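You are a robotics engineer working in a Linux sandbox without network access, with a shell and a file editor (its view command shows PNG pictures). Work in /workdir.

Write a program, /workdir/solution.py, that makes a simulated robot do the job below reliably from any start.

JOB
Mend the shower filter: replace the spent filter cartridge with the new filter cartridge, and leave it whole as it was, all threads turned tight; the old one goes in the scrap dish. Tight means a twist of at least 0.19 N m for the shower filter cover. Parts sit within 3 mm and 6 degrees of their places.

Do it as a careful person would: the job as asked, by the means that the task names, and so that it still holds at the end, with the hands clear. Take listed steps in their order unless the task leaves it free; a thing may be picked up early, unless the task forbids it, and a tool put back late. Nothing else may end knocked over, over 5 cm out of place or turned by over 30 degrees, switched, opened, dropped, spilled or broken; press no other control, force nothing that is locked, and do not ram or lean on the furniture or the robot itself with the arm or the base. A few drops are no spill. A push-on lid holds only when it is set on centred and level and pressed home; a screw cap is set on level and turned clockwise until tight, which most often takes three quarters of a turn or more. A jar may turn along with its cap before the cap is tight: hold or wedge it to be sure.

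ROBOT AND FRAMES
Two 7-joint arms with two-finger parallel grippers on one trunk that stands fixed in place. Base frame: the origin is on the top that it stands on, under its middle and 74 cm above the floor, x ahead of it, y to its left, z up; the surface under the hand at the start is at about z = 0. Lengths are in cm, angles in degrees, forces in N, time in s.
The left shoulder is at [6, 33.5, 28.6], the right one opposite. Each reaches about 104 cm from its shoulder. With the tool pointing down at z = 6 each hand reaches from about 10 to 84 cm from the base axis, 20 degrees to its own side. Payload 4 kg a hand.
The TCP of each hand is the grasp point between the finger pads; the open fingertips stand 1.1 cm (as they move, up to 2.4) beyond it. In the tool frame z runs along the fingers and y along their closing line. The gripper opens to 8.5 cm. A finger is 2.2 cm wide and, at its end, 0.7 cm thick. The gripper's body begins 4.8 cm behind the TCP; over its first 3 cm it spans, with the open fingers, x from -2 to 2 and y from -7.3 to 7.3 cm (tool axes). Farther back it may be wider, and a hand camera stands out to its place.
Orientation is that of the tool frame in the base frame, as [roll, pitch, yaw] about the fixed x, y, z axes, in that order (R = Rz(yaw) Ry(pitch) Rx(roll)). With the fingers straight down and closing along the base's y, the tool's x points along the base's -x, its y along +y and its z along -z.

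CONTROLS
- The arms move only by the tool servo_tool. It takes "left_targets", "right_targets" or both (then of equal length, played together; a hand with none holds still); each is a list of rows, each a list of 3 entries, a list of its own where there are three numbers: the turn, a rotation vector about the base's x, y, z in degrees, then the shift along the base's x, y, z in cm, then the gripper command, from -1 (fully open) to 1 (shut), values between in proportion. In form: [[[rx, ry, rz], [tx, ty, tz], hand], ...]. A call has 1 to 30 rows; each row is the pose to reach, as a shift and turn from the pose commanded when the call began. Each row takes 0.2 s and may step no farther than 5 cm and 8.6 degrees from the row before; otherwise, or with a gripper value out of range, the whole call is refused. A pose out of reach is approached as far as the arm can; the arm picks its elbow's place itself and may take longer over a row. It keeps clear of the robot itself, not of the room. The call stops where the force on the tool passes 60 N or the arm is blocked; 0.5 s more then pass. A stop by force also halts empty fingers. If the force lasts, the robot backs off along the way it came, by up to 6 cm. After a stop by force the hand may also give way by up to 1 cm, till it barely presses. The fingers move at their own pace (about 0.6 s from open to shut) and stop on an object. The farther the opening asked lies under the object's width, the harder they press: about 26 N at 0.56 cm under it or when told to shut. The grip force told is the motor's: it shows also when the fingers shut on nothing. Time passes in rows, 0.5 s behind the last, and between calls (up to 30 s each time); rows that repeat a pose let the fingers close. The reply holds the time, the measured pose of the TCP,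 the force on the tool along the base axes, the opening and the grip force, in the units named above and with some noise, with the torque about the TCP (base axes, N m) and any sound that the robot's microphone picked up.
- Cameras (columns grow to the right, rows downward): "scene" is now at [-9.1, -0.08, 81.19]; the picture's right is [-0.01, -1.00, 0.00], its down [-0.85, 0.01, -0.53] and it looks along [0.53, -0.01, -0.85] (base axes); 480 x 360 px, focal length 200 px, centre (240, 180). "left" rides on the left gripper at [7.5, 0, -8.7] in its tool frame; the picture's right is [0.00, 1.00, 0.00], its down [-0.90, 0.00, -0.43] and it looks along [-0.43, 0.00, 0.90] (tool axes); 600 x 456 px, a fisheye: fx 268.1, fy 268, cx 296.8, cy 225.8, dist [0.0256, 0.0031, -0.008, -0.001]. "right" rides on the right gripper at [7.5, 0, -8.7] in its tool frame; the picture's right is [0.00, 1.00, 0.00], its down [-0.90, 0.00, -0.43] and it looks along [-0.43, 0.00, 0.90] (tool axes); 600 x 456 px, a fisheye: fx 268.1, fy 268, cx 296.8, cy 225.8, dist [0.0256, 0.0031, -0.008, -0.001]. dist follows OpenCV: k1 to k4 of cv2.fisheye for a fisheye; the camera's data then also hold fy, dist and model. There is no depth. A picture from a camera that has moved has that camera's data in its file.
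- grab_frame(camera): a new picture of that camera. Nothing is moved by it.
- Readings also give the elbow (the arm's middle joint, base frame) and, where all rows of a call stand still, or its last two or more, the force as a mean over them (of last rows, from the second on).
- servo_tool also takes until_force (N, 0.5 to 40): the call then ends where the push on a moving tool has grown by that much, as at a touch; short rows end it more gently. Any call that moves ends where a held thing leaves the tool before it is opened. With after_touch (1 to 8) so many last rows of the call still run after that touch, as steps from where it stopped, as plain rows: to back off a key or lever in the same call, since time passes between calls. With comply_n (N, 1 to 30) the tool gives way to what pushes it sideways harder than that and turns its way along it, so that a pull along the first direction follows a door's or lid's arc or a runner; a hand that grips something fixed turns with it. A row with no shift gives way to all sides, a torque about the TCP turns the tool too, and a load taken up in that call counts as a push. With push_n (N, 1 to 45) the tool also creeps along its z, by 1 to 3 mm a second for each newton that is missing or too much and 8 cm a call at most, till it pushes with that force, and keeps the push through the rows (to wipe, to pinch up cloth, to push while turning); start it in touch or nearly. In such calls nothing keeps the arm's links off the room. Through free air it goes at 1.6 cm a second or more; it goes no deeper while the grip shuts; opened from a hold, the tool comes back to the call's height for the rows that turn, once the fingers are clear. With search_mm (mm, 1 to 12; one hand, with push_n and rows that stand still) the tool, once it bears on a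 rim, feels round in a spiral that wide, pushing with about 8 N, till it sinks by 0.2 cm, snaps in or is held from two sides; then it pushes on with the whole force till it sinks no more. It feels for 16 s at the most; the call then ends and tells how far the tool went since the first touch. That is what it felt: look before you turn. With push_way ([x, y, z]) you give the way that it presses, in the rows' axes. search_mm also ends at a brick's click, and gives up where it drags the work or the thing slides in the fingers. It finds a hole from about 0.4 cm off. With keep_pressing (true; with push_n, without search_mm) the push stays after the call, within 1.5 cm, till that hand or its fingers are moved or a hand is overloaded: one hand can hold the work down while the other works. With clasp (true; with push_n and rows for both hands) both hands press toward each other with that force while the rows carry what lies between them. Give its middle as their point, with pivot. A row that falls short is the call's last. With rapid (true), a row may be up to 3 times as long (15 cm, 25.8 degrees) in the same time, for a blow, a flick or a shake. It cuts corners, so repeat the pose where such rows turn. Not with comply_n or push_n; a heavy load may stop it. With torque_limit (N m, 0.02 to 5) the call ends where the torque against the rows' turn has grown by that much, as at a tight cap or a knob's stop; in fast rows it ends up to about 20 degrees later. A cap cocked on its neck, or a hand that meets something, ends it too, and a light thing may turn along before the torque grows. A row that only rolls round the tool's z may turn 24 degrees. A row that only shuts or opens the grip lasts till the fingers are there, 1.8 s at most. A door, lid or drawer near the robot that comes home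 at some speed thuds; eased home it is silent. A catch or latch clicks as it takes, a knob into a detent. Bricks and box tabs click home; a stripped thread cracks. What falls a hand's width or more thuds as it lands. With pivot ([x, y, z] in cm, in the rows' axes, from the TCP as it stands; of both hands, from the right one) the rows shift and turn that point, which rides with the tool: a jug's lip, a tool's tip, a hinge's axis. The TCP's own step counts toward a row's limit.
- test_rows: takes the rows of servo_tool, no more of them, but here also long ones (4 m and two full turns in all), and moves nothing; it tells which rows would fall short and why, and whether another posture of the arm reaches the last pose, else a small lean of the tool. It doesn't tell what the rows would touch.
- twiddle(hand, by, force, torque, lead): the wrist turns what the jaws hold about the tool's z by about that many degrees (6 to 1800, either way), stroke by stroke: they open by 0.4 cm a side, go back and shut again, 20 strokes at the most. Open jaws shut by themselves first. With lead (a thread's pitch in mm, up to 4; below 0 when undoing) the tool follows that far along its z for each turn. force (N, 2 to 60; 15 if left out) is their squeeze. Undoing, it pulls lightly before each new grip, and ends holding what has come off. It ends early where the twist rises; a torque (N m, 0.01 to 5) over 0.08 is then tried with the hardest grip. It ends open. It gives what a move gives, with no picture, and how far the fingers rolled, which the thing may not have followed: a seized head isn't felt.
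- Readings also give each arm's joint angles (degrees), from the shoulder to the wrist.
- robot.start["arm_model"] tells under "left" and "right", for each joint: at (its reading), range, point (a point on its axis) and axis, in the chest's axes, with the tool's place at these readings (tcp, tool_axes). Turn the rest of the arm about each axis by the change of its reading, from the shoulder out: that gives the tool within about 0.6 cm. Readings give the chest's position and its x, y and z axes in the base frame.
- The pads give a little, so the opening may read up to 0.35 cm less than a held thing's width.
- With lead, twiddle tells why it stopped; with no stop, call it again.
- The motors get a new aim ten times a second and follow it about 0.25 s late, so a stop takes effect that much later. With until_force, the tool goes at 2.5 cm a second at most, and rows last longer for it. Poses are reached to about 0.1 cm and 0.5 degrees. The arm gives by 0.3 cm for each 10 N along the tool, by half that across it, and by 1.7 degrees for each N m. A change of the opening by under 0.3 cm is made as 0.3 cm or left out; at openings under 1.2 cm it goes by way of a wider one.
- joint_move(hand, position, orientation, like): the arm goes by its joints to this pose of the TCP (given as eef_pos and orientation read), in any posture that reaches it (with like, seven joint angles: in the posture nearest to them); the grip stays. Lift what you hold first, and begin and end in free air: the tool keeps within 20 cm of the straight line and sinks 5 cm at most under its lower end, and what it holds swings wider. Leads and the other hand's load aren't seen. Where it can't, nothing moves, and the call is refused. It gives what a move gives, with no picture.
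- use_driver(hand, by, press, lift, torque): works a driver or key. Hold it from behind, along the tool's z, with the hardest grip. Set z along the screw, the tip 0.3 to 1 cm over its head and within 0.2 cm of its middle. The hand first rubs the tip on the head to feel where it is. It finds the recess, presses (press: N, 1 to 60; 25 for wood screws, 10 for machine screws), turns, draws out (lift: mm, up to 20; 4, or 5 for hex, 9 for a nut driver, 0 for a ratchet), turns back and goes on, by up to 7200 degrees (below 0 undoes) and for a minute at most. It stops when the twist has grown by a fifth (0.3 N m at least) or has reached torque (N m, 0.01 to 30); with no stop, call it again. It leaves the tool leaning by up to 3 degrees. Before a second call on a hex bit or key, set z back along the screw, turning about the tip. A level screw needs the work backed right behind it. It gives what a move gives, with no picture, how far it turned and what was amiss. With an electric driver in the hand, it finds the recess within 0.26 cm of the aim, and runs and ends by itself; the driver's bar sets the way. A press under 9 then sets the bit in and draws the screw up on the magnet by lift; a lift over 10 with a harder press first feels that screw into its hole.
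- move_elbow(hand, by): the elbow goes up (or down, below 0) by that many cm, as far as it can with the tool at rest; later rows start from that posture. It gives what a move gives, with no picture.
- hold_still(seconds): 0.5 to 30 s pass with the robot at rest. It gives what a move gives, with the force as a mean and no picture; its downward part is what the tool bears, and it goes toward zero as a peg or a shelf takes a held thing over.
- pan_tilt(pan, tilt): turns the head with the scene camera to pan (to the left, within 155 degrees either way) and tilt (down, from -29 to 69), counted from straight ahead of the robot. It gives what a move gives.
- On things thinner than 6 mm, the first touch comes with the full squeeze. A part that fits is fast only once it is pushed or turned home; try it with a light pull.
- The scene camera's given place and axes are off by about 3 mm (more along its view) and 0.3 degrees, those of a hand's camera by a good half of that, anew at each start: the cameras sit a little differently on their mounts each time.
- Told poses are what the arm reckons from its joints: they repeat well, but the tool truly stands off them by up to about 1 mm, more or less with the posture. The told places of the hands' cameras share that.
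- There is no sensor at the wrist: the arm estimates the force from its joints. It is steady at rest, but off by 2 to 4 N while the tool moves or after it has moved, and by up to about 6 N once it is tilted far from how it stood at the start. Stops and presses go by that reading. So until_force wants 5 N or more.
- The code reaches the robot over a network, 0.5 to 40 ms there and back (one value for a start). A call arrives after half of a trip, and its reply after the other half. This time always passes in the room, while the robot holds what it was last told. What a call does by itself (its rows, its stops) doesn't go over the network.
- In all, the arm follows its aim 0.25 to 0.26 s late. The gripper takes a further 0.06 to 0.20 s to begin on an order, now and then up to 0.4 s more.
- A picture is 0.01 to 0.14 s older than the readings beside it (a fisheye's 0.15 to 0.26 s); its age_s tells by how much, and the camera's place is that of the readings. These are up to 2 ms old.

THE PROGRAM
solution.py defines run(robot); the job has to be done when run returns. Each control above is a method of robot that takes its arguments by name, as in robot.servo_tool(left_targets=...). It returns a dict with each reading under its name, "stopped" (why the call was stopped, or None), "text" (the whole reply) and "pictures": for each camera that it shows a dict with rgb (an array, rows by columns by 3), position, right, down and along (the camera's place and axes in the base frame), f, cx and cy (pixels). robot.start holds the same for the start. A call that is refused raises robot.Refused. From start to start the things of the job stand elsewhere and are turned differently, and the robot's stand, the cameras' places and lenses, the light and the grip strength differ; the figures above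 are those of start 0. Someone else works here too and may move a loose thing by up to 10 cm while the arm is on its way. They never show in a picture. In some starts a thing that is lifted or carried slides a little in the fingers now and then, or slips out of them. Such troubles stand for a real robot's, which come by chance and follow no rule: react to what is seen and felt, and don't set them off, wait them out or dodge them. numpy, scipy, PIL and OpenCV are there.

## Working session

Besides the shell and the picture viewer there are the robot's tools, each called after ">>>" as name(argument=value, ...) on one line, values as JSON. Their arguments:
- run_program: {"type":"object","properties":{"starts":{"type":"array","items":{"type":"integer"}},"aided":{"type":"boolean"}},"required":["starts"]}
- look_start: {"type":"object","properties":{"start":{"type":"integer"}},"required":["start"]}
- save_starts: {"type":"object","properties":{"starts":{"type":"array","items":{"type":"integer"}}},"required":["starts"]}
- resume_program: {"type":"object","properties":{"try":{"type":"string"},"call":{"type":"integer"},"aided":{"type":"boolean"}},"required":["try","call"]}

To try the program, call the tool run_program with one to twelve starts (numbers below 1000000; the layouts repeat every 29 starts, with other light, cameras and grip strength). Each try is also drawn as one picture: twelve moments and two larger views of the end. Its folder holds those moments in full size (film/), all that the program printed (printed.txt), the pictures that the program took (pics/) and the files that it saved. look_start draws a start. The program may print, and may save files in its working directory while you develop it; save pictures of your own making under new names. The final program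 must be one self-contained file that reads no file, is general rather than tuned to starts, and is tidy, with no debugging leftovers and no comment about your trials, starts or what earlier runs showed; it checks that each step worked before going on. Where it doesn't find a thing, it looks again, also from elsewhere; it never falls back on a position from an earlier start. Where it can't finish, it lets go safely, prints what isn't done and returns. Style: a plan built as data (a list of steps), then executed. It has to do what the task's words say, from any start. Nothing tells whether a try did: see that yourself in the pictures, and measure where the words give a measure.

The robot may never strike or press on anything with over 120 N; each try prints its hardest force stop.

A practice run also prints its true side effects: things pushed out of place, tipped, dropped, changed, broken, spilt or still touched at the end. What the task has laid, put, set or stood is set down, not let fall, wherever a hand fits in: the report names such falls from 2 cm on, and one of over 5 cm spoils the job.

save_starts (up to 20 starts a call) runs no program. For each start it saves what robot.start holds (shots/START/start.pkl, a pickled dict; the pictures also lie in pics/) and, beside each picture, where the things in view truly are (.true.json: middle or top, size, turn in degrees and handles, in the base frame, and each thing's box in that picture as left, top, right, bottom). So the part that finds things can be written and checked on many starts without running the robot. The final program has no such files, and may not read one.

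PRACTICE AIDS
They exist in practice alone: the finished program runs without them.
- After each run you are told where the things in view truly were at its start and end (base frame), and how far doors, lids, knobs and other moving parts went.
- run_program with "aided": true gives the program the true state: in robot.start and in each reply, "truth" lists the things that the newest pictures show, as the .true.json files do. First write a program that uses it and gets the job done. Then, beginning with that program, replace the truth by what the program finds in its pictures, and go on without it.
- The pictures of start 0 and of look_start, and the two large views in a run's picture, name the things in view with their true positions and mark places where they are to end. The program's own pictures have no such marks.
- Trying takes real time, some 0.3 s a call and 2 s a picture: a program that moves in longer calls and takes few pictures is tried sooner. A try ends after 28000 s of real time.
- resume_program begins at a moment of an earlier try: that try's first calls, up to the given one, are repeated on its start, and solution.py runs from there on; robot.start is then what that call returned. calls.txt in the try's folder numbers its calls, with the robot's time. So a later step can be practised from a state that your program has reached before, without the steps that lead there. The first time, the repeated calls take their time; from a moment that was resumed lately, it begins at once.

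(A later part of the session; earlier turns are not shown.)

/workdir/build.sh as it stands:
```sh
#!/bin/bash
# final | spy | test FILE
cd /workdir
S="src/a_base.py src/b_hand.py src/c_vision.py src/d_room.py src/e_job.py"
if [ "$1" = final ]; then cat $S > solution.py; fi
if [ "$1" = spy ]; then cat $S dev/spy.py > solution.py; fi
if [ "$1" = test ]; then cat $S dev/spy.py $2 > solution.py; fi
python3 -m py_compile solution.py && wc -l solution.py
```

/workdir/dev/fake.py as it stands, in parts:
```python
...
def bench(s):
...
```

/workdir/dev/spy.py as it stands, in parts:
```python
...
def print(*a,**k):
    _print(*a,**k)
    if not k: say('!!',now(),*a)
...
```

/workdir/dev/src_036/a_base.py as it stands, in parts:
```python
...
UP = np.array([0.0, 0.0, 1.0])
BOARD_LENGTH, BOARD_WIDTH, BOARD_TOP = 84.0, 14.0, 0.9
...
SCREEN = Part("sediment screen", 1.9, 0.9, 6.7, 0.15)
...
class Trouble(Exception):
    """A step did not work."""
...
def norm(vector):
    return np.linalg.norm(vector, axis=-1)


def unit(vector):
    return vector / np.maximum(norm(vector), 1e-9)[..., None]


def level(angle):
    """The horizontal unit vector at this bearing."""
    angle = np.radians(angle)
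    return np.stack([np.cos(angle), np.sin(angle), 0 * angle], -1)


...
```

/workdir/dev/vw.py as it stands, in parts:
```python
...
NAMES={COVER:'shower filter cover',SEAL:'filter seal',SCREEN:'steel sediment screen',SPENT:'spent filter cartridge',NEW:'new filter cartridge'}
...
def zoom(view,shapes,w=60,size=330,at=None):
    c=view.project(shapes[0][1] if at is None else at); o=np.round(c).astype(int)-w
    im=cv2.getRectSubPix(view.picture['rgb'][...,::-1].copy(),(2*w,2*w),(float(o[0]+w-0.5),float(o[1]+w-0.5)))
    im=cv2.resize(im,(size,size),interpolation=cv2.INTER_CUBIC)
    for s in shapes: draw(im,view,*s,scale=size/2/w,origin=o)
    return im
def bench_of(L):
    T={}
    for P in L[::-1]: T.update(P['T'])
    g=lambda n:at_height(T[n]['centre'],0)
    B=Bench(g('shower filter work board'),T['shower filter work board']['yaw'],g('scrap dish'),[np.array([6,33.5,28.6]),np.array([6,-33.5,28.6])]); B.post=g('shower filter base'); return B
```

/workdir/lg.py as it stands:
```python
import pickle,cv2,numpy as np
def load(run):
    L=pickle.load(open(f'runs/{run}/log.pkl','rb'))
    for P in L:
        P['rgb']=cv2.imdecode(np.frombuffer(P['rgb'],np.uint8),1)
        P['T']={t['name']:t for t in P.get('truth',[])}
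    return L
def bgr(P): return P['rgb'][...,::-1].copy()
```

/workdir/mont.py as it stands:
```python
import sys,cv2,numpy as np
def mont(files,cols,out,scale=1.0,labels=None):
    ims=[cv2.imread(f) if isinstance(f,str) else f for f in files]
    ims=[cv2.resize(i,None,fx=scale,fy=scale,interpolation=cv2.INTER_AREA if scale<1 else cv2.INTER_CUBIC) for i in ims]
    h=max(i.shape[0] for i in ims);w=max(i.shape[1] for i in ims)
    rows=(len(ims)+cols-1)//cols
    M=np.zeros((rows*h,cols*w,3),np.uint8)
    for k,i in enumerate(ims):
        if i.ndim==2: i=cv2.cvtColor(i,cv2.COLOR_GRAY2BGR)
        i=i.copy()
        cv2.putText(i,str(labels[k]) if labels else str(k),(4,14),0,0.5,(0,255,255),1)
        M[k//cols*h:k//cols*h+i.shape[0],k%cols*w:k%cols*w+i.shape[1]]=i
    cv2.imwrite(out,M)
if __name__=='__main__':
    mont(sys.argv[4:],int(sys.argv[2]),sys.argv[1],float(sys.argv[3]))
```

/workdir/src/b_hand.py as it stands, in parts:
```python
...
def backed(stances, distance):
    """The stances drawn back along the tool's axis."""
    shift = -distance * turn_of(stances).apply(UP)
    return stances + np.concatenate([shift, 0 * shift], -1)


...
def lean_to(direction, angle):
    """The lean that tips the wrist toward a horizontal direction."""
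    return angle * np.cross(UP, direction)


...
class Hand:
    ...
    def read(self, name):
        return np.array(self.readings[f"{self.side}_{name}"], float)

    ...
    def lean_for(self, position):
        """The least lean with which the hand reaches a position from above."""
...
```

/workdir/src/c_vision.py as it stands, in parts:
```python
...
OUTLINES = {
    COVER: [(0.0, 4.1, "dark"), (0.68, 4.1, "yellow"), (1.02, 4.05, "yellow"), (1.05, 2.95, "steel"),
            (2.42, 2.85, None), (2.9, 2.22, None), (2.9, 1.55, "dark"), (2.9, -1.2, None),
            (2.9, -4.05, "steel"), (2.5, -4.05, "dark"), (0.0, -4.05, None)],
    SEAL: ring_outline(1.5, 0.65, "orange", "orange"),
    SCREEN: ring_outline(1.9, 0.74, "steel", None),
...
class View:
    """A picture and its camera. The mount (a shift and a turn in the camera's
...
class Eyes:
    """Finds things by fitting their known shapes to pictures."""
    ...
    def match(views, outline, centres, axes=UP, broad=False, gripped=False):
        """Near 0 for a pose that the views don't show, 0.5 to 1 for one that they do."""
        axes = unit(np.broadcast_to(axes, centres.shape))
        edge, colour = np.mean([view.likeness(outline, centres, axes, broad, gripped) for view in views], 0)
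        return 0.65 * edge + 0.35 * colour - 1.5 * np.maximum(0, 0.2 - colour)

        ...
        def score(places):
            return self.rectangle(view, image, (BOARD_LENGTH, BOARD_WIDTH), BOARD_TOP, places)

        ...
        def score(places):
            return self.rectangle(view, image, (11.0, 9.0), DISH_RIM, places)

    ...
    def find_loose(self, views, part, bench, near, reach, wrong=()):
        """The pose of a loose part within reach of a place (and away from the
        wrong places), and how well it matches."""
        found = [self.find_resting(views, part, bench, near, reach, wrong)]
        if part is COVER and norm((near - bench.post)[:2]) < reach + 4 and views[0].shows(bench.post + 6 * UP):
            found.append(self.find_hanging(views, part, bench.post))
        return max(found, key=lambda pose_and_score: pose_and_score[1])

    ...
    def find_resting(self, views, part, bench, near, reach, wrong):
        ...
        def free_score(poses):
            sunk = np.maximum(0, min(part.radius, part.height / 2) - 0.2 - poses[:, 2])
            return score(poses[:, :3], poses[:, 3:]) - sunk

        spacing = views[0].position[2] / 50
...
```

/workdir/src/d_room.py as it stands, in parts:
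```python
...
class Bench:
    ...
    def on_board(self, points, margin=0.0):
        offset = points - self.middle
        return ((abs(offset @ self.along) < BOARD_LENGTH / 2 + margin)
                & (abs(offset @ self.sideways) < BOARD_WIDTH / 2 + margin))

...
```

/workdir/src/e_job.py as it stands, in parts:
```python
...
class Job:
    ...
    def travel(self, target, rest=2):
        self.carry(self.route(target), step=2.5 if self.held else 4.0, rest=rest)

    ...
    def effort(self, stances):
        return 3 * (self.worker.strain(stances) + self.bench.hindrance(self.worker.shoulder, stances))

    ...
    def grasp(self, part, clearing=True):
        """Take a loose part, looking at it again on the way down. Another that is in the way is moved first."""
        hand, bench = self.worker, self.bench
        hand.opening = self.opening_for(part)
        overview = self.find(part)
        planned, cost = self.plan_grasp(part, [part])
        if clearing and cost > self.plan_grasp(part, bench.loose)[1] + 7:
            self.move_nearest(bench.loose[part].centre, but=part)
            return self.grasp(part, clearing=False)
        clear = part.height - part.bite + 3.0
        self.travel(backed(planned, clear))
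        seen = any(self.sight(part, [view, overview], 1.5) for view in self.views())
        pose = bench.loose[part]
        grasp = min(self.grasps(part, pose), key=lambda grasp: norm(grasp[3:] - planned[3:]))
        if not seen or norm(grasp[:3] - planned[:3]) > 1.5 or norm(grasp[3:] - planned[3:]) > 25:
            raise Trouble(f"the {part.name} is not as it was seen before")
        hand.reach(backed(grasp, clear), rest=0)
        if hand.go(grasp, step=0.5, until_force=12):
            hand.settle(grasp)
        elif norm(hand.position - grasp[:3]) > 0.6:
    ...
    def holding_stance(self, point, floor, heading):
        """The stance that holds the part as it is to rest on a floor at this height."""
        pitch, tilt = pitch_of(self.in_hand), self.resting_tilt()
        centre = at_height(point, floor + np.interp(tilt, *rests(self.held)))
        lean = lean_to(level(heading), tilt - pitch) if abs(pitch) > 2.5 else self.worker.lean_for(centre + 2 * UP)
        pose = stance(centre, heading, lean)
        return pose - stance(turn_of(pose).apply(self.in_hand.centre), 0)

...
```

>>> run_program(starts=[58,65,70,60,62,66,75,64,74,72,80,86], aided=true)

```text
start 58: the program ran to its end; ended at 540 s after 364 calls; force stops 0; side effects: none; picture: runs/039_start58/film.png
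truly, at the start (base frame, cm): new filter cartridge middle [31.3, 3.8, 2.9], turned -104.0 degrees; shower filter cover middle [55.8, -13.5, 6.8], turned 135.0 degrees; scrap top [25.7, 15.8, 1.3], turned 135.0 degrees; shower filter leaflet middle [29.7, -22.7, 13.3], turned 125.0 degrees; shower filter base middle [55.8, -13.5, 4.8], turned 135.0 degrees; scrap dish middle [25.7, 15.8, 2.2], turned 135.0 degrees; shower filter work board middle [41.4, -2.5, 0.9], turned 135.0 degrees
truly, at the end (base frame, cm): new filter cartridge middle [56.1, -13.6, 4.7], turned -106.0 degrees; shower filter cover middle [56.1, -13.6, 6.8], turned -165.0 degrees; spent filter cartridge middle [26.4, 15.6, 3.3], turned 175.0 degrees; scrap top [25.9, 15.7, 1.3], turned 135.0 degrees; scrap dish middle [25.9, 15.7, 2.2], turned 135.0 degrees; shower filter work board middle [41.6, -2.6, 0.9], turned 135.0 degrees
The filter has its new cartridge and is tight; the spent one is in the dish.

start 65: the program ran to its end; ended at 484 s after 317 calls; force stops 0; side effects: none; picture: runs/039_start65/film.png
truly, at the start (base frame, cm): new filter cartridge middle [35.9, 10.6, 2.9], turned 4.0 degrees; shower filter cover middle [55.8, -13.5, 6.8], turned 135.0 degrees; scrap top [25.7, 15.8, 1.3], turned 135.0 degrees; shower filter leaflet middle [33.2, -23.5, 13.3], turned 136.0 degrees; shower filter work board middle [41.4, -2.5, 0.9], turned 135.0 degrees; scrap dish middle [25.7, 15.8, 2.2], turned 135.0 degrees; shower filter base middle [55.8, -13.5, 4.8], turned 135.0 degrees
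truly, at the end (base frame, cm): new filter cartridge middle [55.5, -13.7, 4.7], turned 2.0 degrees; shower filter cover middle [55.5, -13.7, 6.8], turned -164.0 degrees; spent filter cartridge middle [25.9, 15.9, 3.3], turned 180.0 degrees; scrap top [25.6, 15.7, 1.3], turned 135.0 degrees; scrap dish middle [25.6, 15.7, 2.2], turned 135.0 degrees; shower filter work board middle [41.2, -2.6, 0.9], turned 135.0 degrees
put the screen back: the working hand did not get where it was sent
The filter has its new cartridge and is tight; the spent one is in the dish.

start 70: the program ran to its end; ended at 513 s after 335 calls; force stops 0; side effects: none; picture: runs/039_start70/film.png
truly, at the start (base frame, cm): new filter cartridge middle [42.9, 0.7, 2.9], turned 15.0 degrees; shower filter cover middle [55.8, -13.5, 6.8], turned 135.0 degrees; scrap top [25.7, 15.8, 1.3], turned 135.0 degrees; shower filter leaflet middle [28.4, -26.4, 13.3], turned 143.0 degrees; shower filter base middle [55.8, -13.5, 4.8], turned 135.0 degrees; shower filter work board middle [41.4, -2.5, 0.9], turned 135.0 degrees; scrap dish middle [25.7, 15.8, 2.2], turned 135.0 degrees
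truly, at the end (base frame, cm): new filter cartridge middle [56.0, -13.6, 4.7], turned 13.0 degrees; shower filter cover middle [55.9, -13.6, 6.8], turned 166.0 degrees; spent filter cartridge middle [26.4, 15.9, 3.3], turned -141.0 degrees; scrap top [25.8, 15.7, 1.3], turned 135.0 degrees; scrap dish middle [25.8, 15.7, 2.2], turned 135.0 degrees; shower filter work board middle [41.5, -2.5, 0.9], turned 135.0 degrees
screw the cover on tight: the cover slipped out of the fingers
The filter has its new cartridge and is tight; the spent one is in the dish.

start 60: the program ran to its end; ended at 478 s after 316 calls; force stops 0; side effects: none; picture: runs/039_start60/film.png
truly, at the start (base frame, cm): new filter cartridge middle [42.5, -2.0, 2.4], turned -175.0 degrees; shower filter cover middle [25.4, -9.8, 6.8], turned 45.0 degrees; scrap top [54.7, 20.3, 1.3], turned 45.0 degrees; shower filter leaflet middle [24.8, 25.8, 13.3], turned 52.0 degrees; scrap dish middle [54.7, 20.3, 2.2], turned 45.0 degrees; shower filter work board middle [36.4, 4.6, 0.9], turned 45.0 degrees; shower filter base middle [25.4, -9.8, 4.8], turned 45.0 degrees
truly, at the end (base frame, cm): shower filter cover middle [25.3, -9.8, 6.8], turned 101.0 degrees; spent filter cartridge middle [54.6, 20.0, 3.3], turned 35.0 degrees; scrap top [54.6, 20.3, 1.3], turned 45.0 degrees; scrap dish middle [54.6, 20.3, 2.2], turned 45.0 degrees; shower filter leaflet middle [24.8, 25.8, 13.3], turned 52.0 degrees; shower filter work board middle [36.4, 4.7, 0.9], turned 45.0 degrees
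The filter has its new cartridge and is tight; the spent one is in the dish.

start 62: the program ran to its end; ended at 486 s after 322 calls; force stops 0; side effects: none; picture: runs/039_start62/film.png
truly, at the start (base frame, cm): new filter cartridge middle [49.5, 11.9, 2.9], turned 89.0 degrees; shower filter cover middle [32.5, -9.8, 6.8], turned 45.0 degrees; scrap top [61.7, 20.3, 1.3], turned 45.0 degrees; shower filter leaflet middle [24.4, 14.8, 13.3], turned 45.0 degrees; shower filter work board middle [43.5, 4.6, 0.9], turned 45.0 degrees; scrap dish middle [61.7, 20.3, 2.2], turned 45.0 degrees; shower filter base middle [32.5, -9.8, 4.8], turned 45.0 degrees
truly, at the end (base frame, cm): shower filter cover middle [32.5, -9.8, 6.8], turned 92.0 degrees; spent filter cartridge middle [61.6, 19.8, 3.3], turned 51.0 degrees; scrap top [61.7, 20.3, 1.3], turned 45.0 degrees; scrap dish middle [61.7, 20.3, 2.2], turned 45.0 degrees; shower filter work board middle [43.5, 4.6, 0.9], turned 45.0 degrees
The filter has its new cartridge and is tight; the spent one is in the dish.

start 66: the program ran to its end; ended at 485 s after 322 calls; force stops 0; side effects: none; picture: runs/039_start66/film.png
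truly, at the start (base frame, cm): new filter cartridge middle [44.4, 2.3, 2.9], turned 74.0 degrees; shower filter cover middle [39.9, -19.0, 6.8], turned 90.0 degrees; scrap top [39.3, 23.0, 1.3], turned 90.0 degrees; shower filter base middle [39.9, -19.0, 4.8], turned 90.0 degrees; shower filter work board middle [37.5, -1.0, 0.9], turned 90.0 degrees; scrap dish middle [39.3, 23.0, 2.2], turned 90.0 degrees; shower filter leaflet middle [17.2, -2.3, 13.3], turned 94.0 degrees
truly, at the end (base frame, cm): new filter cartridge middle [40.0, -19.0, 4.7], turned 73.0 degrees; shower filter cover middle [40.0, -19.0, 6.8], turned 121.0 degrees; spent filter cartridge middle [39.8, 22.8, 3.3], turned -155.0 degrees; scrap top [39.4, 23.0, 1.3], turned 90.0 degrees; scrap dish middle [39.4, 23.0, 2.2], turned 90.0 degrees; shower filter leaflet middle [17.2, -2.3, 13.3], turned 94.0 degrees; shower filter work board middle [37.6, -1.0, 0.9], turned 90.0 degrees
The filter has its new cartridge and is tight; the spent one is in the dish.

start 75: the program ran to its end; ended at 499 s after 324 calls; force stops 0; side effects: none; picture: runs/039_start75/film.png
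truly, at the start (base frame, cm): new filter cartridge middle [48.1, 2.4, 2.9], turned -102.0 degrees; shower filter cover middle [44.9, -24.0, 6.8], turned 90.0 degrees; scrap top [44.3, 18.0, 1.3], turned 90.0 degrees; shower filter base middle [44.9, -24.0, 4.8], turned 90.0 degrees; scrap dish middle [44.3, 18.0, 2.2], turned 90.0 degrees; shower filter work board middle [42.5, -6.0, 0.9], turned 90.0 degrees; shower filter leaflet middle [17.4, -1.9, 13.3], turned 91.0 degrees
truly, at the end (base frame, cm): new filter cartridge middle [45.1, -24.0, 4.7], turned -104.0 degrees; shower filter cover middle [45.1, -24.1, 6.8], turned 112.0 degrees; spent filter cartridge middle [45.2, 17.6, 3.3], turned -78.0 degrees; scrap top [44.7, 17.9, 1.3], turned 91.0 degrees; scrap dish middle [44.7, 17.9, 2.2], turned 91.0 degrees; shower filter work board middle [42.7, -6.1, 0.9], turned 90.0 degrees; shower filter leaflet middle [17.4, -1.9, 13.3], turned 91.0 degrees; shower filter base middle [45.1, -24.1, 4.8], turned 89.0 degrees
The filter has its new cartridge and is tight; the spent one is in the dish.

start 64: the program ran to its end; ended at 487 s after 321 calls; force stops 0; side effects: none; picture: runs/039_start64/film.png
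truly, at the start (base frame, cm): new filter cartridge middle [21.1, 0.8, 2.9], turned -18.0 degrees; shower filter cover middle [20.1, 19.0, 6.8], turned -90.0 degrees; scrap top [20.7, -23.0, 1.3], turned -90.0 degrees; shower filter leaflet middle [48.2, -5.9, 13.3], turned -90.0 degrees; shower filter work board middle [22.5, 1.0, 0.9], turned -90.0 degrees; shower filter base middle [20.1, 19.0, 4.8], turned -90.0 degrees; scrap dish middle [20.7, -23.0, 2.2], turned -90.0 degrees
truly, at the end (base frame, cm): new filter cartridge middle [20.4, 18.8, 4.7], turned -19.0 degrees; shower filter cover middle [20.4, 18.8, 6.8], turned -69.0 degrees; spent filter cartridge middle [20.4, -23.5, 3.3], turned -174.0 degrees; scrap top [20.8, -23.2, 1.3], turned -90.0 degrees; scrap dish middle [20.8, -23.2, 2.2], turned -90.0 degrees; shower filter leaflet middle [48.2, -5.9, 13.3], turned -90.0 degrees; shower filter work board middle [22.7, 0.8, 0.9], turned -90.0 degrees; shower filter base middle [20.4, 18.8, 4.8], turned -91.0 degrees
The filter has its new cartridge and is tight; the spent one is in the dish.

start 74: the program ran to its end; ended at 499 s after 317 calls; force stops 0; side effects: none; picture: runs/039_start74/film.png
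truly, at the start (base frame, cm): new filter cartridge middle [18.4, 11.9, 2.4], turned -33.0 degrees; shower filter cover middle [25.1, 24.0, 6.8], turned -90.0 degrees; scrap top [25.7, -18.0, 1.3], turned -90.0 degrees; shower filter leaflet middle [50.7, 7.7, 13.3], turned -88.0 degrees; shower filter work board middle [27.5, 6.0, 0.9], turned -90.0 degrees; scrap dish middle [25.7, -18.0, 2.2], turned -90.0 degrees; shower filter base middle [25.1, 24.0, 4.8], turned -90.0 degrees
truly, at the end (base frame, cm): new filter cartridge middle [24.9, 24.0, 4.7], turned 137.0 degrees; shower filter cover middle [24.9, 24.0, 6.8], turned -51.0 degrees; spent filter cartridge middle [25.2, -18.3, 3.3], turned -65.0 degrees; scrap top [25.6, -18.0, 1.3], turned -90.0 degrees; scrap dish middle [25.6, -18.0, 2.2], turned -90.0 degrees
The filter has its new cartridge and is tight; the spent one is in the dish.

start 72: the program ran to its end; ended at 288 s after 170 calls; force stops 0; side effects: none; picture: runs/039_start72/film.png
truly, at the start (base frame, cm): new filter cartridge middle [39.7, -7.8, 2.9], turned 154.0 degrees; shower filter cover middle [31.0, -9.9, 6.8], turned 0.0 degrees; scrap top [73.0, -9.3, 1.3], turned 0.0 degrees; shower filter leaflet middle [60.8, 12.7, 13.3], turned 3.0 degrees; shower filter work board middle [49.0, -7.5, 0.9], turned 0.0 degrees; shower filter base middle [31.0, -9.9, 4.8], turned 0.0 degrees
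truly, at the end (base frame, cm): new filter cartridge middle [39.7, -7.7, 2.9], turned 154.0 degrees; steel sediment screen middle [54.5, -11.1, 1.4], turned -11.0 degrees; filter seal middle [48.4, -5.6, 1.4], turned -55.0 degrees; shower filter cover middle [18.4, -9.2, 5.0], turned 37.0 degrees; spent filter cartridge middle [62.0, -3.8, 2.9], turned -146.0 degrees; scrap top [73.0, -9.3, 1.3], turned 0.0 degrees; shower filter leaflet middle [60.8, 12.7, 13.3], turned 3.0 degrees; scrap dish middle [73.0, -9.3, 2.2], turned 0.0 degrees; shower filter work board middle [49.0, -7.4, 0.9], turned 0.0 degrees; shower filter base middle [31.0, -9.8, 4.8], turned 0.0 degrees
pull the spent cartridge off and put it in the dish: the working hand did not get where it was sent
pull the spent cartridge off and put it in the dish: the working hand did not get where it was sent
pull the spent cartridge off and put it in the dish: the working hand did not get where it was sent
pull the spent cartridge off and put it in the dish: the working hand did not get where it was sent
pull the spent cartridge off and put it in the dish: the working hand did not get where it was sent
pull the spent cartridge off and put it in the dish: the working hand did not get where it was sent
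pull the spent cartridge off and put it in the dish: the working hand did not get where it was sent
Not done: pull the spent cartridge off and put it in the dish; fit the new cartridge; put the screen back; put the seal back; screw the cover on tight; see that the spent cartridge is in the dish

start 80: the program ran to its end; ended at 303 s after 177 calls; force stops 0; side effects: none; picture: runs/039_start80/film.png
truly, at the start (base frame, cm): new filter cartridge middle [36.9, -18.9, 2.9], turned 124.0 degrees; shower filter cover middle [26.0, -14.9, 6.8], turned 0.0 degrees; scrap top [68.0, -14.3, 1.3], turned 0.0 degrees; shower filter leaflet middle [37.7, 9.0, 13.3], turned -4.0 degrees; shower filter work board middle [44.0, -12.5, 0.9], turned 0.0 degrees; shower filter base middle [26.0, -14.9, 4.8], turned 0.0 degrees; scrap dish middle [68.0, -14.3, 2.2], turned 0.0 degrees
truly, at the end (base frame, cm): new filter cartridge middle [36.8, -18.8, 2.9], turned 124.0 degrees; steel sediment screen middle [16.3, -10.6, 1.4], turned -103.0 degrees; filter seal middle [54.7, -8.7, 1.4], turned -172.0 degrees; shower filter cover middle [43.5, -8.7, 5.0], turned 62.0 degrees; spent filter cartridge middle [52.6, -15.9, 2.9], turned -140.0 degrees; scrap top [67.9, -14.3, 1.3], turned 0.0 degrees; shower filter work board middle [43.9, -12.4, 0.9], turned 0.0 degrees; scrap dish middle [67.9, -14.3, 2.2], turned 0.0 degrees; shower filter leaflet middle [37.7, 9.0, 13.3], turned -4.0 degrees; shower filter base middle [26.0, -14.8, 4.8], turned 0.0 degrees
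pull the seal off and put it aside: the seal slipped out of the fingers
pull the spent cartridge off and put it in the dish: the working hand did not get where it was sent
pull the spent cartridge off and put it in the dish: the working hand did not get where it was sent
pull the spent cartridge off and put it in the dish: the working hand did not get where it was sent
pull the spent cartridge off and put it in the dish: the working hand did not get where it was sent
pull the spent cartridge off and put it in the dish: the working hand did not get where it was sent
pull the spent cartridge off and put it in the dish: the working hand did not get where it was sent
pull the spent cartridge off and put it in the dish: the working hand did not get where it was sent
Not done: pull the spent cartridge off and put it in the dish; fit the new cartridge; put the screen back; put the seal back; screw the cover on tight; see that the spent cartridge is in the dish

start 86: the program ran to its end; ended at 553 s after 362 calls; force stops 0; side effects: none; picture: runs/039_start86/film.png
truly, at the start (base frame, cm): new filter cartridge middle [57.6, -12.9, 2.9], turned 111.0 degrees; shower filter cover middle [26.0, -14.9, 6.8], turned 0.0 degrees; scrap top [68.0, -14.3, 1.3], turned 0.0 degrees; shower filter leaflet middle [49.9, 7.8, 13.3], turned 5.0 degrees; shower filter work board middle [44.0, -12.5, 0.9], turned 0.0 degrees; scrap dish middle [68.0, -14.3, 2.2], turned 0.0 degrees; shower filter base middle [26.0, -14.9, 4.8], turned 0.0 degrees
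truly, at the end (base frame, cm): shower filter cover middle [25.9, -14.9, 6.8], turned 59.0 degrees; spent filter cartridge middle [67.5, -14.7, 3.3], turned 85.0 degrees; scrap top [67.9, -14.3, 1.3], turned 0.0 degrees; scrap dish middle [67.9, -14.3, 2.2], turned 0.0 degrees; shower filter leaflet middle [49.9, 7.8, 13.3], turned 5.0 degrees; shower filter work board middle [43.9, -12.5, 0.9], turned 0.0 degrees; shower filter base middle [25.9, -14.9, 4.8], turned -1.0 degrees
pull the seal off and put it aside: the seal slipped out of the fingers
The filter has its new cartridge and is tight; the spent one is in the dish.
```

```bash
cd /workdir; for s in 72 80; do grep -v find_dish runs/039_start$s/trace.txt | cut -c1-240 | sed -n '/== pull the spent/,$p' | head -22; echo; done; grep -B6 -A3 '!!' runs/039_start65/trace.txt | cut -c1-240; grep -c "ok False" runs/039*/trace.txt; grep -l leant runs/039*/trace.txt
```

```text
== pull the spent cartridge off and put it in the dish 201.8
   205.2 #19 find_loose<refresh new cartridge n1 [39.67 -7.63  2.9 ] tilt 0 dir 0 s 0.80 err [-0.03  0.07  0.  ] tilt 0
   205.2 #19 find_loose<refresh cover n1 [18.55 -9.1   5.  ] tilt 0 dir 0 s 0.48 err [0.05 0.1  0.  ] tilt 0
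   209.7 #19 travel<pull_off J [  97.   44.   69.   88.  -42.   77. -124.]
   222.5 #19 hold_base<pull_off [ 31.13 -10.29   3.9  100.    64.01  11.29] J [-45.  80. -46. 128. -32.  19. 151.]
   223.8 #20 find_post<see_post spent cartridge [31.01 -9.61] 0.76 err [ 0.01  0.19 -4.8 ] tilt 0
   229.4 #20 close_on<pull_off spent cartridge gap 4.12 force 20 at [ 31.1   -9.61   7.6  100.     0.     0.  ]
   236.5 #20 close_on<pull_off spent cartridge gap 4.08 force 20 at [ 31.1   -9.61   8.24 100.     0.     0.  ]
   243.2 #21 find_held<see_held spent cartridge free [0.03 0.   1.5 ] pitch 3 s 0.72 was [ 0.03 -0.    1.51] true (array([-0.06, -0.06,  1.46]), 0)
   250.5 #21 stand_by<release_base right J [-90.   9. -51.  87.   7.  88. 128.]
   256.5 #22 go<move left ok False p [69.07 -7.19  8.84] F [0.5 1.6 0. ] J [ 33.  80.  36.   2. -36.  94.  -3.]  []
!! 256.5 pull the spent cartridge off and put it in the dish: the working hand did not get where it was sent
   260.4 #23 go<move left ok False p [69.04 -7.04  8.85] F [0.2 0.4 0.1] J [ 33.  80.  42.   2. -41.  95.  -1.]  []
!! 260.4 pull the spent cartridge off and put it in the dish: the working hand did not get where it was sent
   264.3 #24 go<move left ok False p [68.95 -6.99  8.78] F [-0.9  0.6 -0.9] J [ 33.  80.  44.   2. -43.  95.  -0.]  []
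!! 264.3 pull the spent cartridge off and put it in the dish: the working hand did not get where it was sent
   268.0 #25 go<move left ok False p [69.05 -7.13  8.86] F [-1.3  0.9  1.4] J [ 34.  80.  45.   2. -45.  95.  -0.]  []
!! 268.0 pull the spent cartridge off and put it in the dish: the working hand did not get where it was sent
   271.7 #26 go<move left ok False p [68.92 -7.04  8.84] F [-0.2  0.8 -0.2] J [ 33.  80.  43.   2. -43.  95.  -1.]  []
!! 271.7 pull the spent cartridge off and put it in the dish: the working hand did not get where it was sent
   275.5 #27 go<move left ok False p [69.03 -7.    8.78] F [1.5 0.9 0.4] J [ 33.  80.  45.   2. -44.  95.  -0.]  []
!! 275.5 pull the spent cartridge off and put it in the dish: the working hand did not get where it was sent

== pull the spent cartridge off and put it in the dish 208.9
   210.9 #20 find_loose<refresh sediment screen n1 [ 16.43 -10.65   1.35] tilt 0 dir 0 s 0.79 err [ 0.03 -0.05 -0.05] tilt 0
   214.2 #20 travel<pull_off J [ 103.   46.   68.   83.  -43.   79. -128.]
   227.3 #20 hold_base<pull_off [ 25.99 -15.34   3.9   95.    64.75   5.67] J [-59.  82. -42. 138. -24.  14. 152.]
   228.6 #21 find_post<see_post spent cartridge [ 25.94 -14.61] 0.75 err [-0.06  0.19 -4.8 ] tilt 0
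   234.2 #21 close_on<pull_off spent cartridge gap 4.15 force 33 at [ 25.98 -14.59   7.58  95.     0.     0.  ]
   240.0 #21 close_on<pull_off spent cartridge gap 4.12 force 33 at [ 25.98 -14.59   8.22  95.     0.     0.  ]
   247.6 #22 find_held<see_held spent cartridge free [-0.09 -0.    1.69] pitch 3 s 0.63 was [-0.02  0.    1.51] true (array([-0.16, -0.09,  1.55]), 0)
   254.5 #22 stand_by<release_base right J [-95.  10. -58.  86.   8.  88. 127.]
   260.6 #23 go<move left ok False p [ 65.33 -12.58   8.93] F [-0.1  0.3  0. ] J [ 38.  80.  40.   2. -40.  94.  -9.]  []
!! 260.6 pull the spent cartridge off and put it in the dish: the working hand did not get where it was sent
   265.3 #24 go<move left ok False p [ 65.37 -12.56   8.92] F [0.4 0.  0.5] J [ 39.  80.  54.   2. -54.  95.  -8.]  []
!! 265.3 pull the spent cartridge off and put it in the dish: the working hand did not get where it was sent
   270.0 #25 go<move left ok False p [ 65.35 -12.62   8.84] F [ 1.2  0.4 -0.7] J [ 39.  80.  70.   3. -70.  95.  -8.]  []
!! 270.0 pull the spent cartridge off and put it in the dish: the working hand did not get where it was sent
   276.8 #25 straighten<recover left J [ 38.  44.   4.  20.  -3. 112.  -8.] p [53.15 -3.07 42.09] aim [ 53.15  -3.07  42.09 -28.5   -2.    -3.47]
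   283.4 #26 go<move left ok False p [ 65.42 -12.42   8.92] F [ 0.4  1.2 -0.2] J [37. 80. -4.  2.  3. 94.  9.]  []
!! 283.4 pull the spent cartridge off and put it in the dish: the working hand did not get where it was sent
   286.7 #27 go<move left ok False p [ 65.37 -12.24   8.85] F [ 0.6  0.9 -0.6] J [37. 81. -3.  2.  2. 94.  9.]  []
!! 286.7 pull the spent cartridge off and put it in the dish: the working hand did not get where it was sent
   290.0 #28 go<move left ok False p [ 65.4  -12.38   8.99] F [ 0.4  0.7 -0.6] J [37. 80. -3.  2.  2. 94.  9.]  []
!! 290.0 pull the spent cartridge off and put it in the dish: the working hand did not get where it was sent

   317.6 #31 find_loose<refresh seal n1 [ 60.54 -24.27   1.35] tilt 0 dir 0 s 0.83 err [-0.06  0.03 -0.05] tilt 0
   317.6 #31 find_loose<refresh sediment screen n1 [ 69.48 -25.5    0.82] tilt 16 dir -14 s 0.81 err [-0.22 -0.   -0.58] tilt 0
   317.6 #31 find_loose<sight sediment screen n1 [ 69.49 -25.5    0.76] tilt 16 dir -14 s 0.81 err [-0.21 -0.   -0.64] tilt 0
   317.6 #31 plan_grasp<grasp sediment screen [ 70.02 -25.64   2.66 -44.55   4.01  15.56] cost 38.6
   317.6 #31 plan_grasp<grasp sediment screen [ 70.02 -25.64   2.66 -44.55   4.01  15.56] cost 38.6
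   321.9 #31 go<move right ok False p [ 71.26 -26.37   7.4 ] F [0.2 2.1 0.1] J [  3.  84. -45.   1.  39. 109. -50.]  ['the right upper arm leant on something, up to 53 N', 'hardest press of base, trunk or arm so far: 53 N']
!! 321.9 put the screen back: the working hand did not get where it was sent
   324.0 #31 go<move right ok False p [ 64.99 -20.8   13.81] F [1.4 0.3 0.5] J [ -8.  57. -47.  61.  38.  77. -78.]  ['the right upper arm leant on something, up to 53 N', 'hardest press of base, trunk or arm so far: 53 N']
   MOVED shower filter leaflet [33.2, -23.5, 13.3] [33.3, -23.0, 13.3] 0
   324.0 #32 find_loose<refresh seal n1 [ 60.56 -24.26   1.35] tilt 0 dir 0 s 0.73 err [-0.04  0.04 -0.05] tilt 0
--
== see that the spent cartridge is in the dish 478.4
   481.7 #52 go<move right ok True p [22.85 20.98 15.  ] F [-0.2 -1.1  0. ] J [  96.   48.   47.   75.  -35.   72. -108.]  ['hardest press of base, trunk or arm so far: 53 N']
   481.7 #53 find_dish<see_dish [25.8  15.73] 0.75 err [ 0.2   0.03 -2.2 ] tilt 0
   481.7 #53 find_loose<refresh spent cartridge n1 [25.78 15.81  3.3 ] tilt 0 dir 0 s 0.78 err [-0.12 -0.09  0.  ] tilt 0
   481.7 #53 find_loose<sight spent cartridge n1 [25.78 15.82  3.3 ] tilt 0 dir 0 s 0.78 err [-0.12 -0.08  0.  ] tilt 0
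   481.7 #53 find_dish<see_dish [25.76 15.73] 0.75 err [ 0.16  0.03 -2.2 ] tilt 0
!! 481.7 The filter has its new cartridge and is tight; the spent one is in the dish.
== take the hands away 481.7
   483.6 #53 go<move right ok True p [22.89 20.99 26.08] F [ 0.3  1.3 -0.9] J [  95.   42.   50.   63.  -31.   86. -112.]  ['hardest press of base, trunk or arm so far: 53 N']
runs/039_start58/trace.txt:2
runs/039_start60/trace.txt:1
runs/039_start62/trace.txt:1
runs/039_start64/trace.txt:0
runs/039_start65/trace.txt:8
runs/039_start66/trace.txt:0
runs/039_start70/trace.txt:1
runs/039_start72/trace.txt:7
runs/039_start74/trace.txt:0
runs/039_start75/trace.txt:0
runs/039_start80/trace.txt:8
runs/039_start86/trace.txt:0
runs/039_start65/trace.txt
```

```bash
cd /workdir; grep -H "ok False" runs/039_start{58,60,62,70}/trace.txt | cut -c1-260; grep "screen" runs/039_start65/trace.txt | grep -v find_dish | cut -c1-170 | head -30; cat > dev/h3.py <<'E'
exec(open('/workdir/dev/vw.py').read())
L=load('039_start65'); B=bench_of(L[:33]); E=Eyes(None)
ims=[]
for n in (31,32,33,34):
    P=L[n]; v=View(P,P['mount']); t=P['T'][NAMES[SCREEN]]; c=np.array(t['centre']); print(n,P['tag'],P['tcp'],t)
    pose,s=E.find_loose([v],SCREEN,B,c,2.0); print(pose,s,E.match([v],OUTLINES[SCREEN],c[None]))
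    ims.append(zoom(v,[],w=50,at=c))
    ims.append(zoom(v,[(OUTLINES[SCREEN],c,UP)],w=50,at=c))
cv2.imwrite('/workdir/v/h1.png',np.vstack([np.hstack(ims[:4]),np.hstack(ims[4:])]))
E
python3 dev/h3.py
```

```text
runs/039_start58/trace.txt:   441.3 #50 go<push_down right ok False p [ 56.17 -13.74  11.63] F [ 0.  -0.4 -0.8] J [  3.  46. -32.  82.  27.  60.  19.] stopped in row 1 (right hand): the held thing left the tool; the commanded pose is now the measured one []
runs/039_start58/trace.txt:   446.7 #50 go<press_home right ok False p [ 56.15 -13.74  11.66] F [-1.5  0.6 -1.4] J [  3.  46. -32.  82.  27.  60.  19.] stopped in row 1 (right hand): the held thing left the tool; the commanded pose is now the measured one []
runs/039_start60/trace.txt:   385.9 #44 go<push_down left ok False p [25.29 -9.68 10.89] F [ 1.8 -0.4  0.7] J [ 94.  40.  45. 100. -34.  54. -80.] stopped in row 1 (left hand): the held thing left the tool; the commanded pose is now the measured one []
runs/039_start62/trace.txt:   396.0 #43 go<push_down left ok False p [32.4  -9.92 10.89] F [ 2.4 -0.9  1.1] J [  66.   38.   13.   91.  -10.   52. -109.] stopped in row 1 (left hand): the held thing left the tool; the commanded pose is now the measured one []
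runs/039_start70/trace.txt:   403.8 #48 go<move right ok False p [ 48.3  -10.12   9.61] F [ 0.2  2.1 -0.9] J [ 15.  39. -21.  96.  18.  48. -58.] stopped in row 10 (right hand): the held thing left the tool; the commanded pose is now the measured one []
== take the screen off and put it aside 150.2
   172.8 #16 find_post<see_post sediment screen [ 55.43 -13.73] 0.83 err [-0.17 -0.13 -4.8 ] tilt 0
   176.3 #16 close_on<pull_off sediment screen gap 3.81 force 39 at [  55.43  -13.73    9.12 -100.      0.      0.  ]
   181.0 #17 find_held<see_held sediment screen free [0.01 0.   1.92] pitch -1 s 0.60 was [0.02 0.   2.04] true (array([-0.11, -0.02,  1.98]), 0)
   199.1 #18 find_loose<sight sediment screen n1 [ 69.65 -25.62   1.35] tilt 0 dir 0 s 0.78 err [-0.15 -0.12 -0.05] tilt 0
== put the screen back 315.7
   317.6 #31 find_loose<refresh sediment screen n1 [ 69.48 -25.5    0.82] tilt 16 dir -14 s 0.81 err [-0.22 -0.   -0.58] tilt 0
   317.6 #31 find_loose<sight sediment screen n1 [ 69.49 -25.5    0.76] tilt 16 dir -14 s 0.81 err [-0.21 -0.   -0.64] tilt 0
   317.6 #31 plan_grasp<grasp sediment screen [ 70.02 -25.64   2.66 -44.55   4.01  15.56] cost 38.6
   317.6 #31 plan_grasp<grasp sediment screen [ 70.02 -25.64   2.66 -44.55   4.01  15.56] cost 38.6
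!! 321.9 put the screen back: the working hand did not get where it was sent
   324.0 #32 find_loose<refresh sediment screen n1 [ 69.52 -25.51   1.35] tilt 0 dir 0 s 0.75 err [-0.18 -0.01 -0.05] tilt 0
   324.0 #32 find_loose<sight sediment screen n1 [ 69.52 -25.51   1.35] tilt 0 dir 0 s 0.75 err [-0.18 -0.01 -0.05] tilt 0
   326.1 #33 find_loose<sight sediment screen n2 [ 69.62 -25.59   1.35] tilt 0 dir 0 s 0.70 err [-0.08 -0.09 -0.05] tilt 0
   331.5 #33 close_on<grasp sediment screen gap 3.75 force 39 at [ 69.62 -25.59   3.32 -44.55  -0.     0.  ]
   331.5 #34 find_held<seen_offset sediment screen x [-0.02 -0.    2.03] pitch -0 s 0.60 was [-0.02 -0.    2.03] true (array([-0.03, -0.  ,  1.98]), 0)
   333.0 #35 find_held<seen_offset sediment screen x [0.   0.   2.03] pitch -0 s 0.57 was [-0.02 -0.    2.03] true (array([-0.03,  0.03,  2.01]), 0)
   336.5 #36 find_held<seen_offset sediment screen x [0.01 0.   2.03] pitch -0 s 0.53 was [-0.02 -0.    2.03] true (array([ 0.01, -0.05,  1.97]), 0)
   338.3 #37 find_held<seen_offset sediment screen x [-0.01 -0.    2.03] pitch -0 s 0.55 was [-0.02 -0.    2.03] true (array([ 0.04, -0.07,  1.99]), 0)
   354.1 #38 find_post<see_post sediment screen [ 55.56 -13.73] 0.71 err [-0.04 -0.13 -4.8 ] tilt 0
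   368.5 #43 find_post<see_post sediment screen [ 55.57 -13.68] 0.79 err [-0.03 -0.08 -4.8 ] tilt 0
31 find [ 65.33 -21.41  14.96] {'name': 'steel sediment screen', 'centre': [69.7, -25.5, 1.4], 'size': [3.8, 3.8, 0.9], 'yaw': 131.0, 'tilt': 0, 'foot_top_z': [0.9, 1.8]}
Pose(centre=array([ 69.485, -25.502,   0.818]), axis=array([ 0.272, -0.07 ,  0.96 ])) 0.8143472967805059 [0.685]
32 find [ 64.99 -20.8   13.81] {'name': 'steel sediment screen', 'centre': [69.7, -25.5, 1.4], 'size': [3.8, 3.8, 0.9], 'yaw': 131.0, 'tilt': 0, 'foot_top_z': [0.9, 1.8]}
Pose(centre=array([ 69.519, -25.511,   1.35 ]), axis=array([0., 0., 1.])) 0.7528703448480332 [0.637]
33 grasp [ 69.51 -25.58   7.07] {'name': 'steel sediment screen', 'centre': [69.7, -25.5, 1.4], 'size': [3.8, 3.8, 0.9], 'yaw': 131.0, 'tilt': 0, 'foot_top_z': [0.9, 1.8]}
Pose(centre=array([ 69.616, -25.598,   1.35 ]), axis=array([0., 0., 1.])) 0.6850850317439597 [0.587]
34 grasp [ 69.62 -25.62   3.38] {'name': 'steel sediment screen', 'centre': [69.6, -25.6, 1.4], 'size': [3.8, 3.8, 0.9], 'yaw': 131.0, 'tilt': 0, 'foot_top_z': [0.9, 1.8]}
Pose(centre=array([ 69.528, -25.669,   1.35 ]), axis=array([0., 0., 1.])) 0.6282679279185319 [0.527]
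```

View /workdir/v/h1.png

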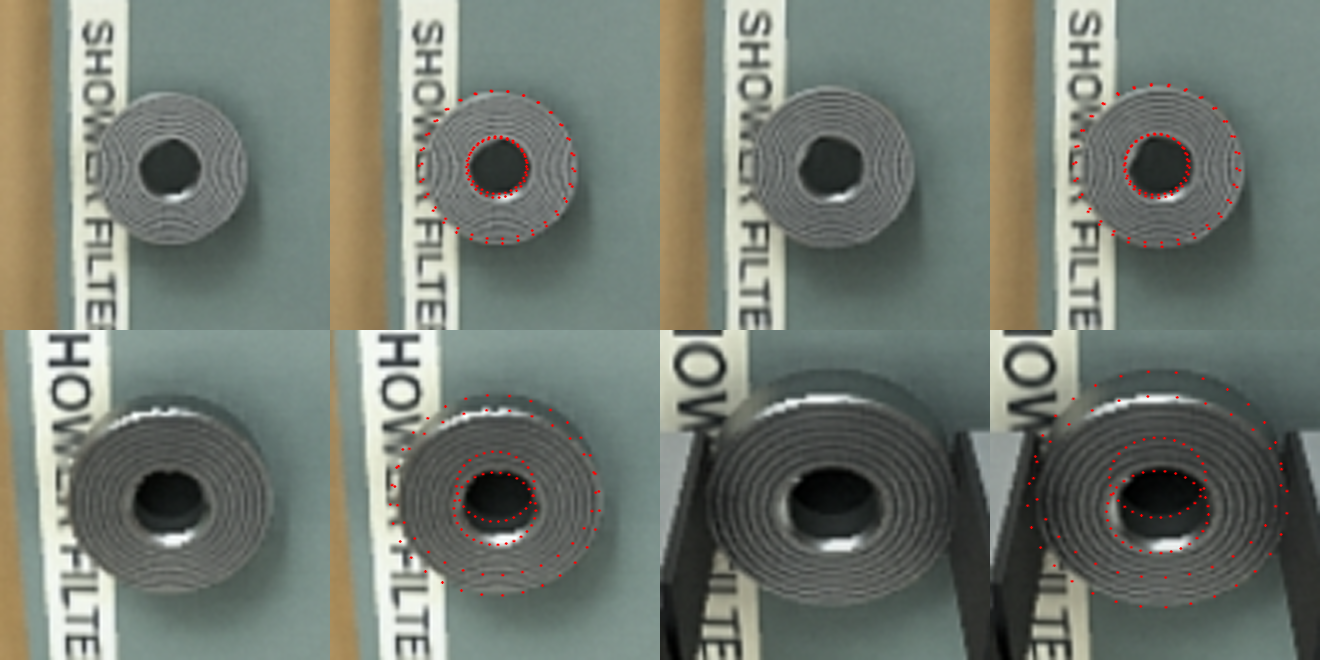

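```bash
cd /workdir; python3 - <<'E'
def sub(f,a,b):
    s=open(f).read(); assert s.count(a)==1,(f,a,s.count(a)); open(f,'w').write(s.replace(a,b))
V='src/c_vision.py'; J='src/e_job.py'
sub(V,'''            sunk = np.maximum(0, min(part.radius, part.height / 2) - 0.2 - poses[:, 2])
            return score(poses[:, :3], poses[:, 3:]) - sunk
''','''            centres, axes = poses[:, :3], unit(poses[:, 3:])
            lowest = centres[:, 2] + np.min([height * axes[:, 2] - radius * norm(axes[:, :2])
                                             for radius, height, _ in OUTLINES[part]], 0)
            floor = BOARD_TOP * bench.on_board(centres, -part.radius)
            return score(centres, axes) - np.maximum(0, floor - 0.25 - lowest)
''')
sub(J,'''        lean = lean_to(level(heading), tilt - pitch) if abs(pitch) > 2.5 else self.worker.lean_for(centre + 2 * UP)
''','''        lean = lean_to(level(heading), tilt - pitch) * (abs(pitch) > 4) + self.worker.lean_for(centre + 2 * UP)
''')
sub(J,'''        clear = part.height - part.bite + 3.0
        self.travel(backed(planned, clear))
''','''        if self.effort(planned[None])[0] > 24:
            raise Trouble(f"the {part.name} is out of reach")
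        clear = part.height - part.bite + 3.0
        self.travel(backed(planned, clear))
''')
E
python3 dev/h3.py | grep Pose
cat > dev/h5.py <<'E'
exec(open('/workdir/dev/vw.py').read())
E=Eyes(None)
for run in sys.argv[1:]:
    L=load(run); B=bench_of(L[:9]); B.stack=[]
    for n,P in enumerate(L):
        if P['tag'] not in('find','search','grasp') or P['held']: continue
        v=None
        for p,name in NAMES.items():
            t=P['T'].get(name)
            if not t or p.name in P['stack'] or t['centre'][2]<0: continue
            c=np.array(t['centre'])
            if norm((c-P['tcp'])[:2])>9 or min(abs(t['tilt']-x) for x in (0,90,180))<3: continue
            v=v or View(P,P['mount']); pose,s=E.find_loose([v],p,B,c,2.0)
            if pose: print(run,n,p.name,'true',c,t['tilt'],'err',(pose.centre-c).round(2),'tilt %.0f s %.2f'%(pose.tilt,s))
E
python3 dev/h5.py 039_start60 039_start74 039_start70 039_start86 039_start80 037_start3 036_start26 036_start13
```

```text
Pose(centre=array([ 69.635, -25.567,   1.35 ]), axis=array([0., 0., 1.])) 0.75174159266546 [0.685]
Pose(centre=array([ 69.519, -25.511,   1.35 ]), axis=array([0., 0., 1.])) 0.7528703448480332 [0.637]
Pose(centre=array([ 69.616, -25.598,   1.35 ]), axis=array([0., 0., 1.])) 0.6850850317439597 [0.587]
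Pose(centre=array([ 69.528, -25.669,   1.35 ]), axis=array([0., 0., 1.])) 0.6282679279185319 [0.527]
039_start60 8 new cartridge true [42.5 -2.   2.4] 15 err [-0.04  0.07 -0.23] tilt 17 s 0.71
039_start60 25 new cartridge true [42.5 -2.   2.4] 15 err [-0.14  0.17 -0.19] tilt 16 s 0.72
039_start60 26 new cartridge true [42.5 -2.   2.4] 15 err [-0.08  0.09  0.14] tilt 15 s 0.83
039_start74 6 new cartridge true [18.4 11.9  2.4] 14 err [-0.08  0.24  0.03] tilt 12 s 0.88
039_start74 7 new cartridge true [18.4 11.9  2.4] 14 err [-0.08  0.11 -0.04] tilt 12 s 0.88
```

```bash
cd /workdir; ./build.sh spy
```

```text
1659 solution.py
```

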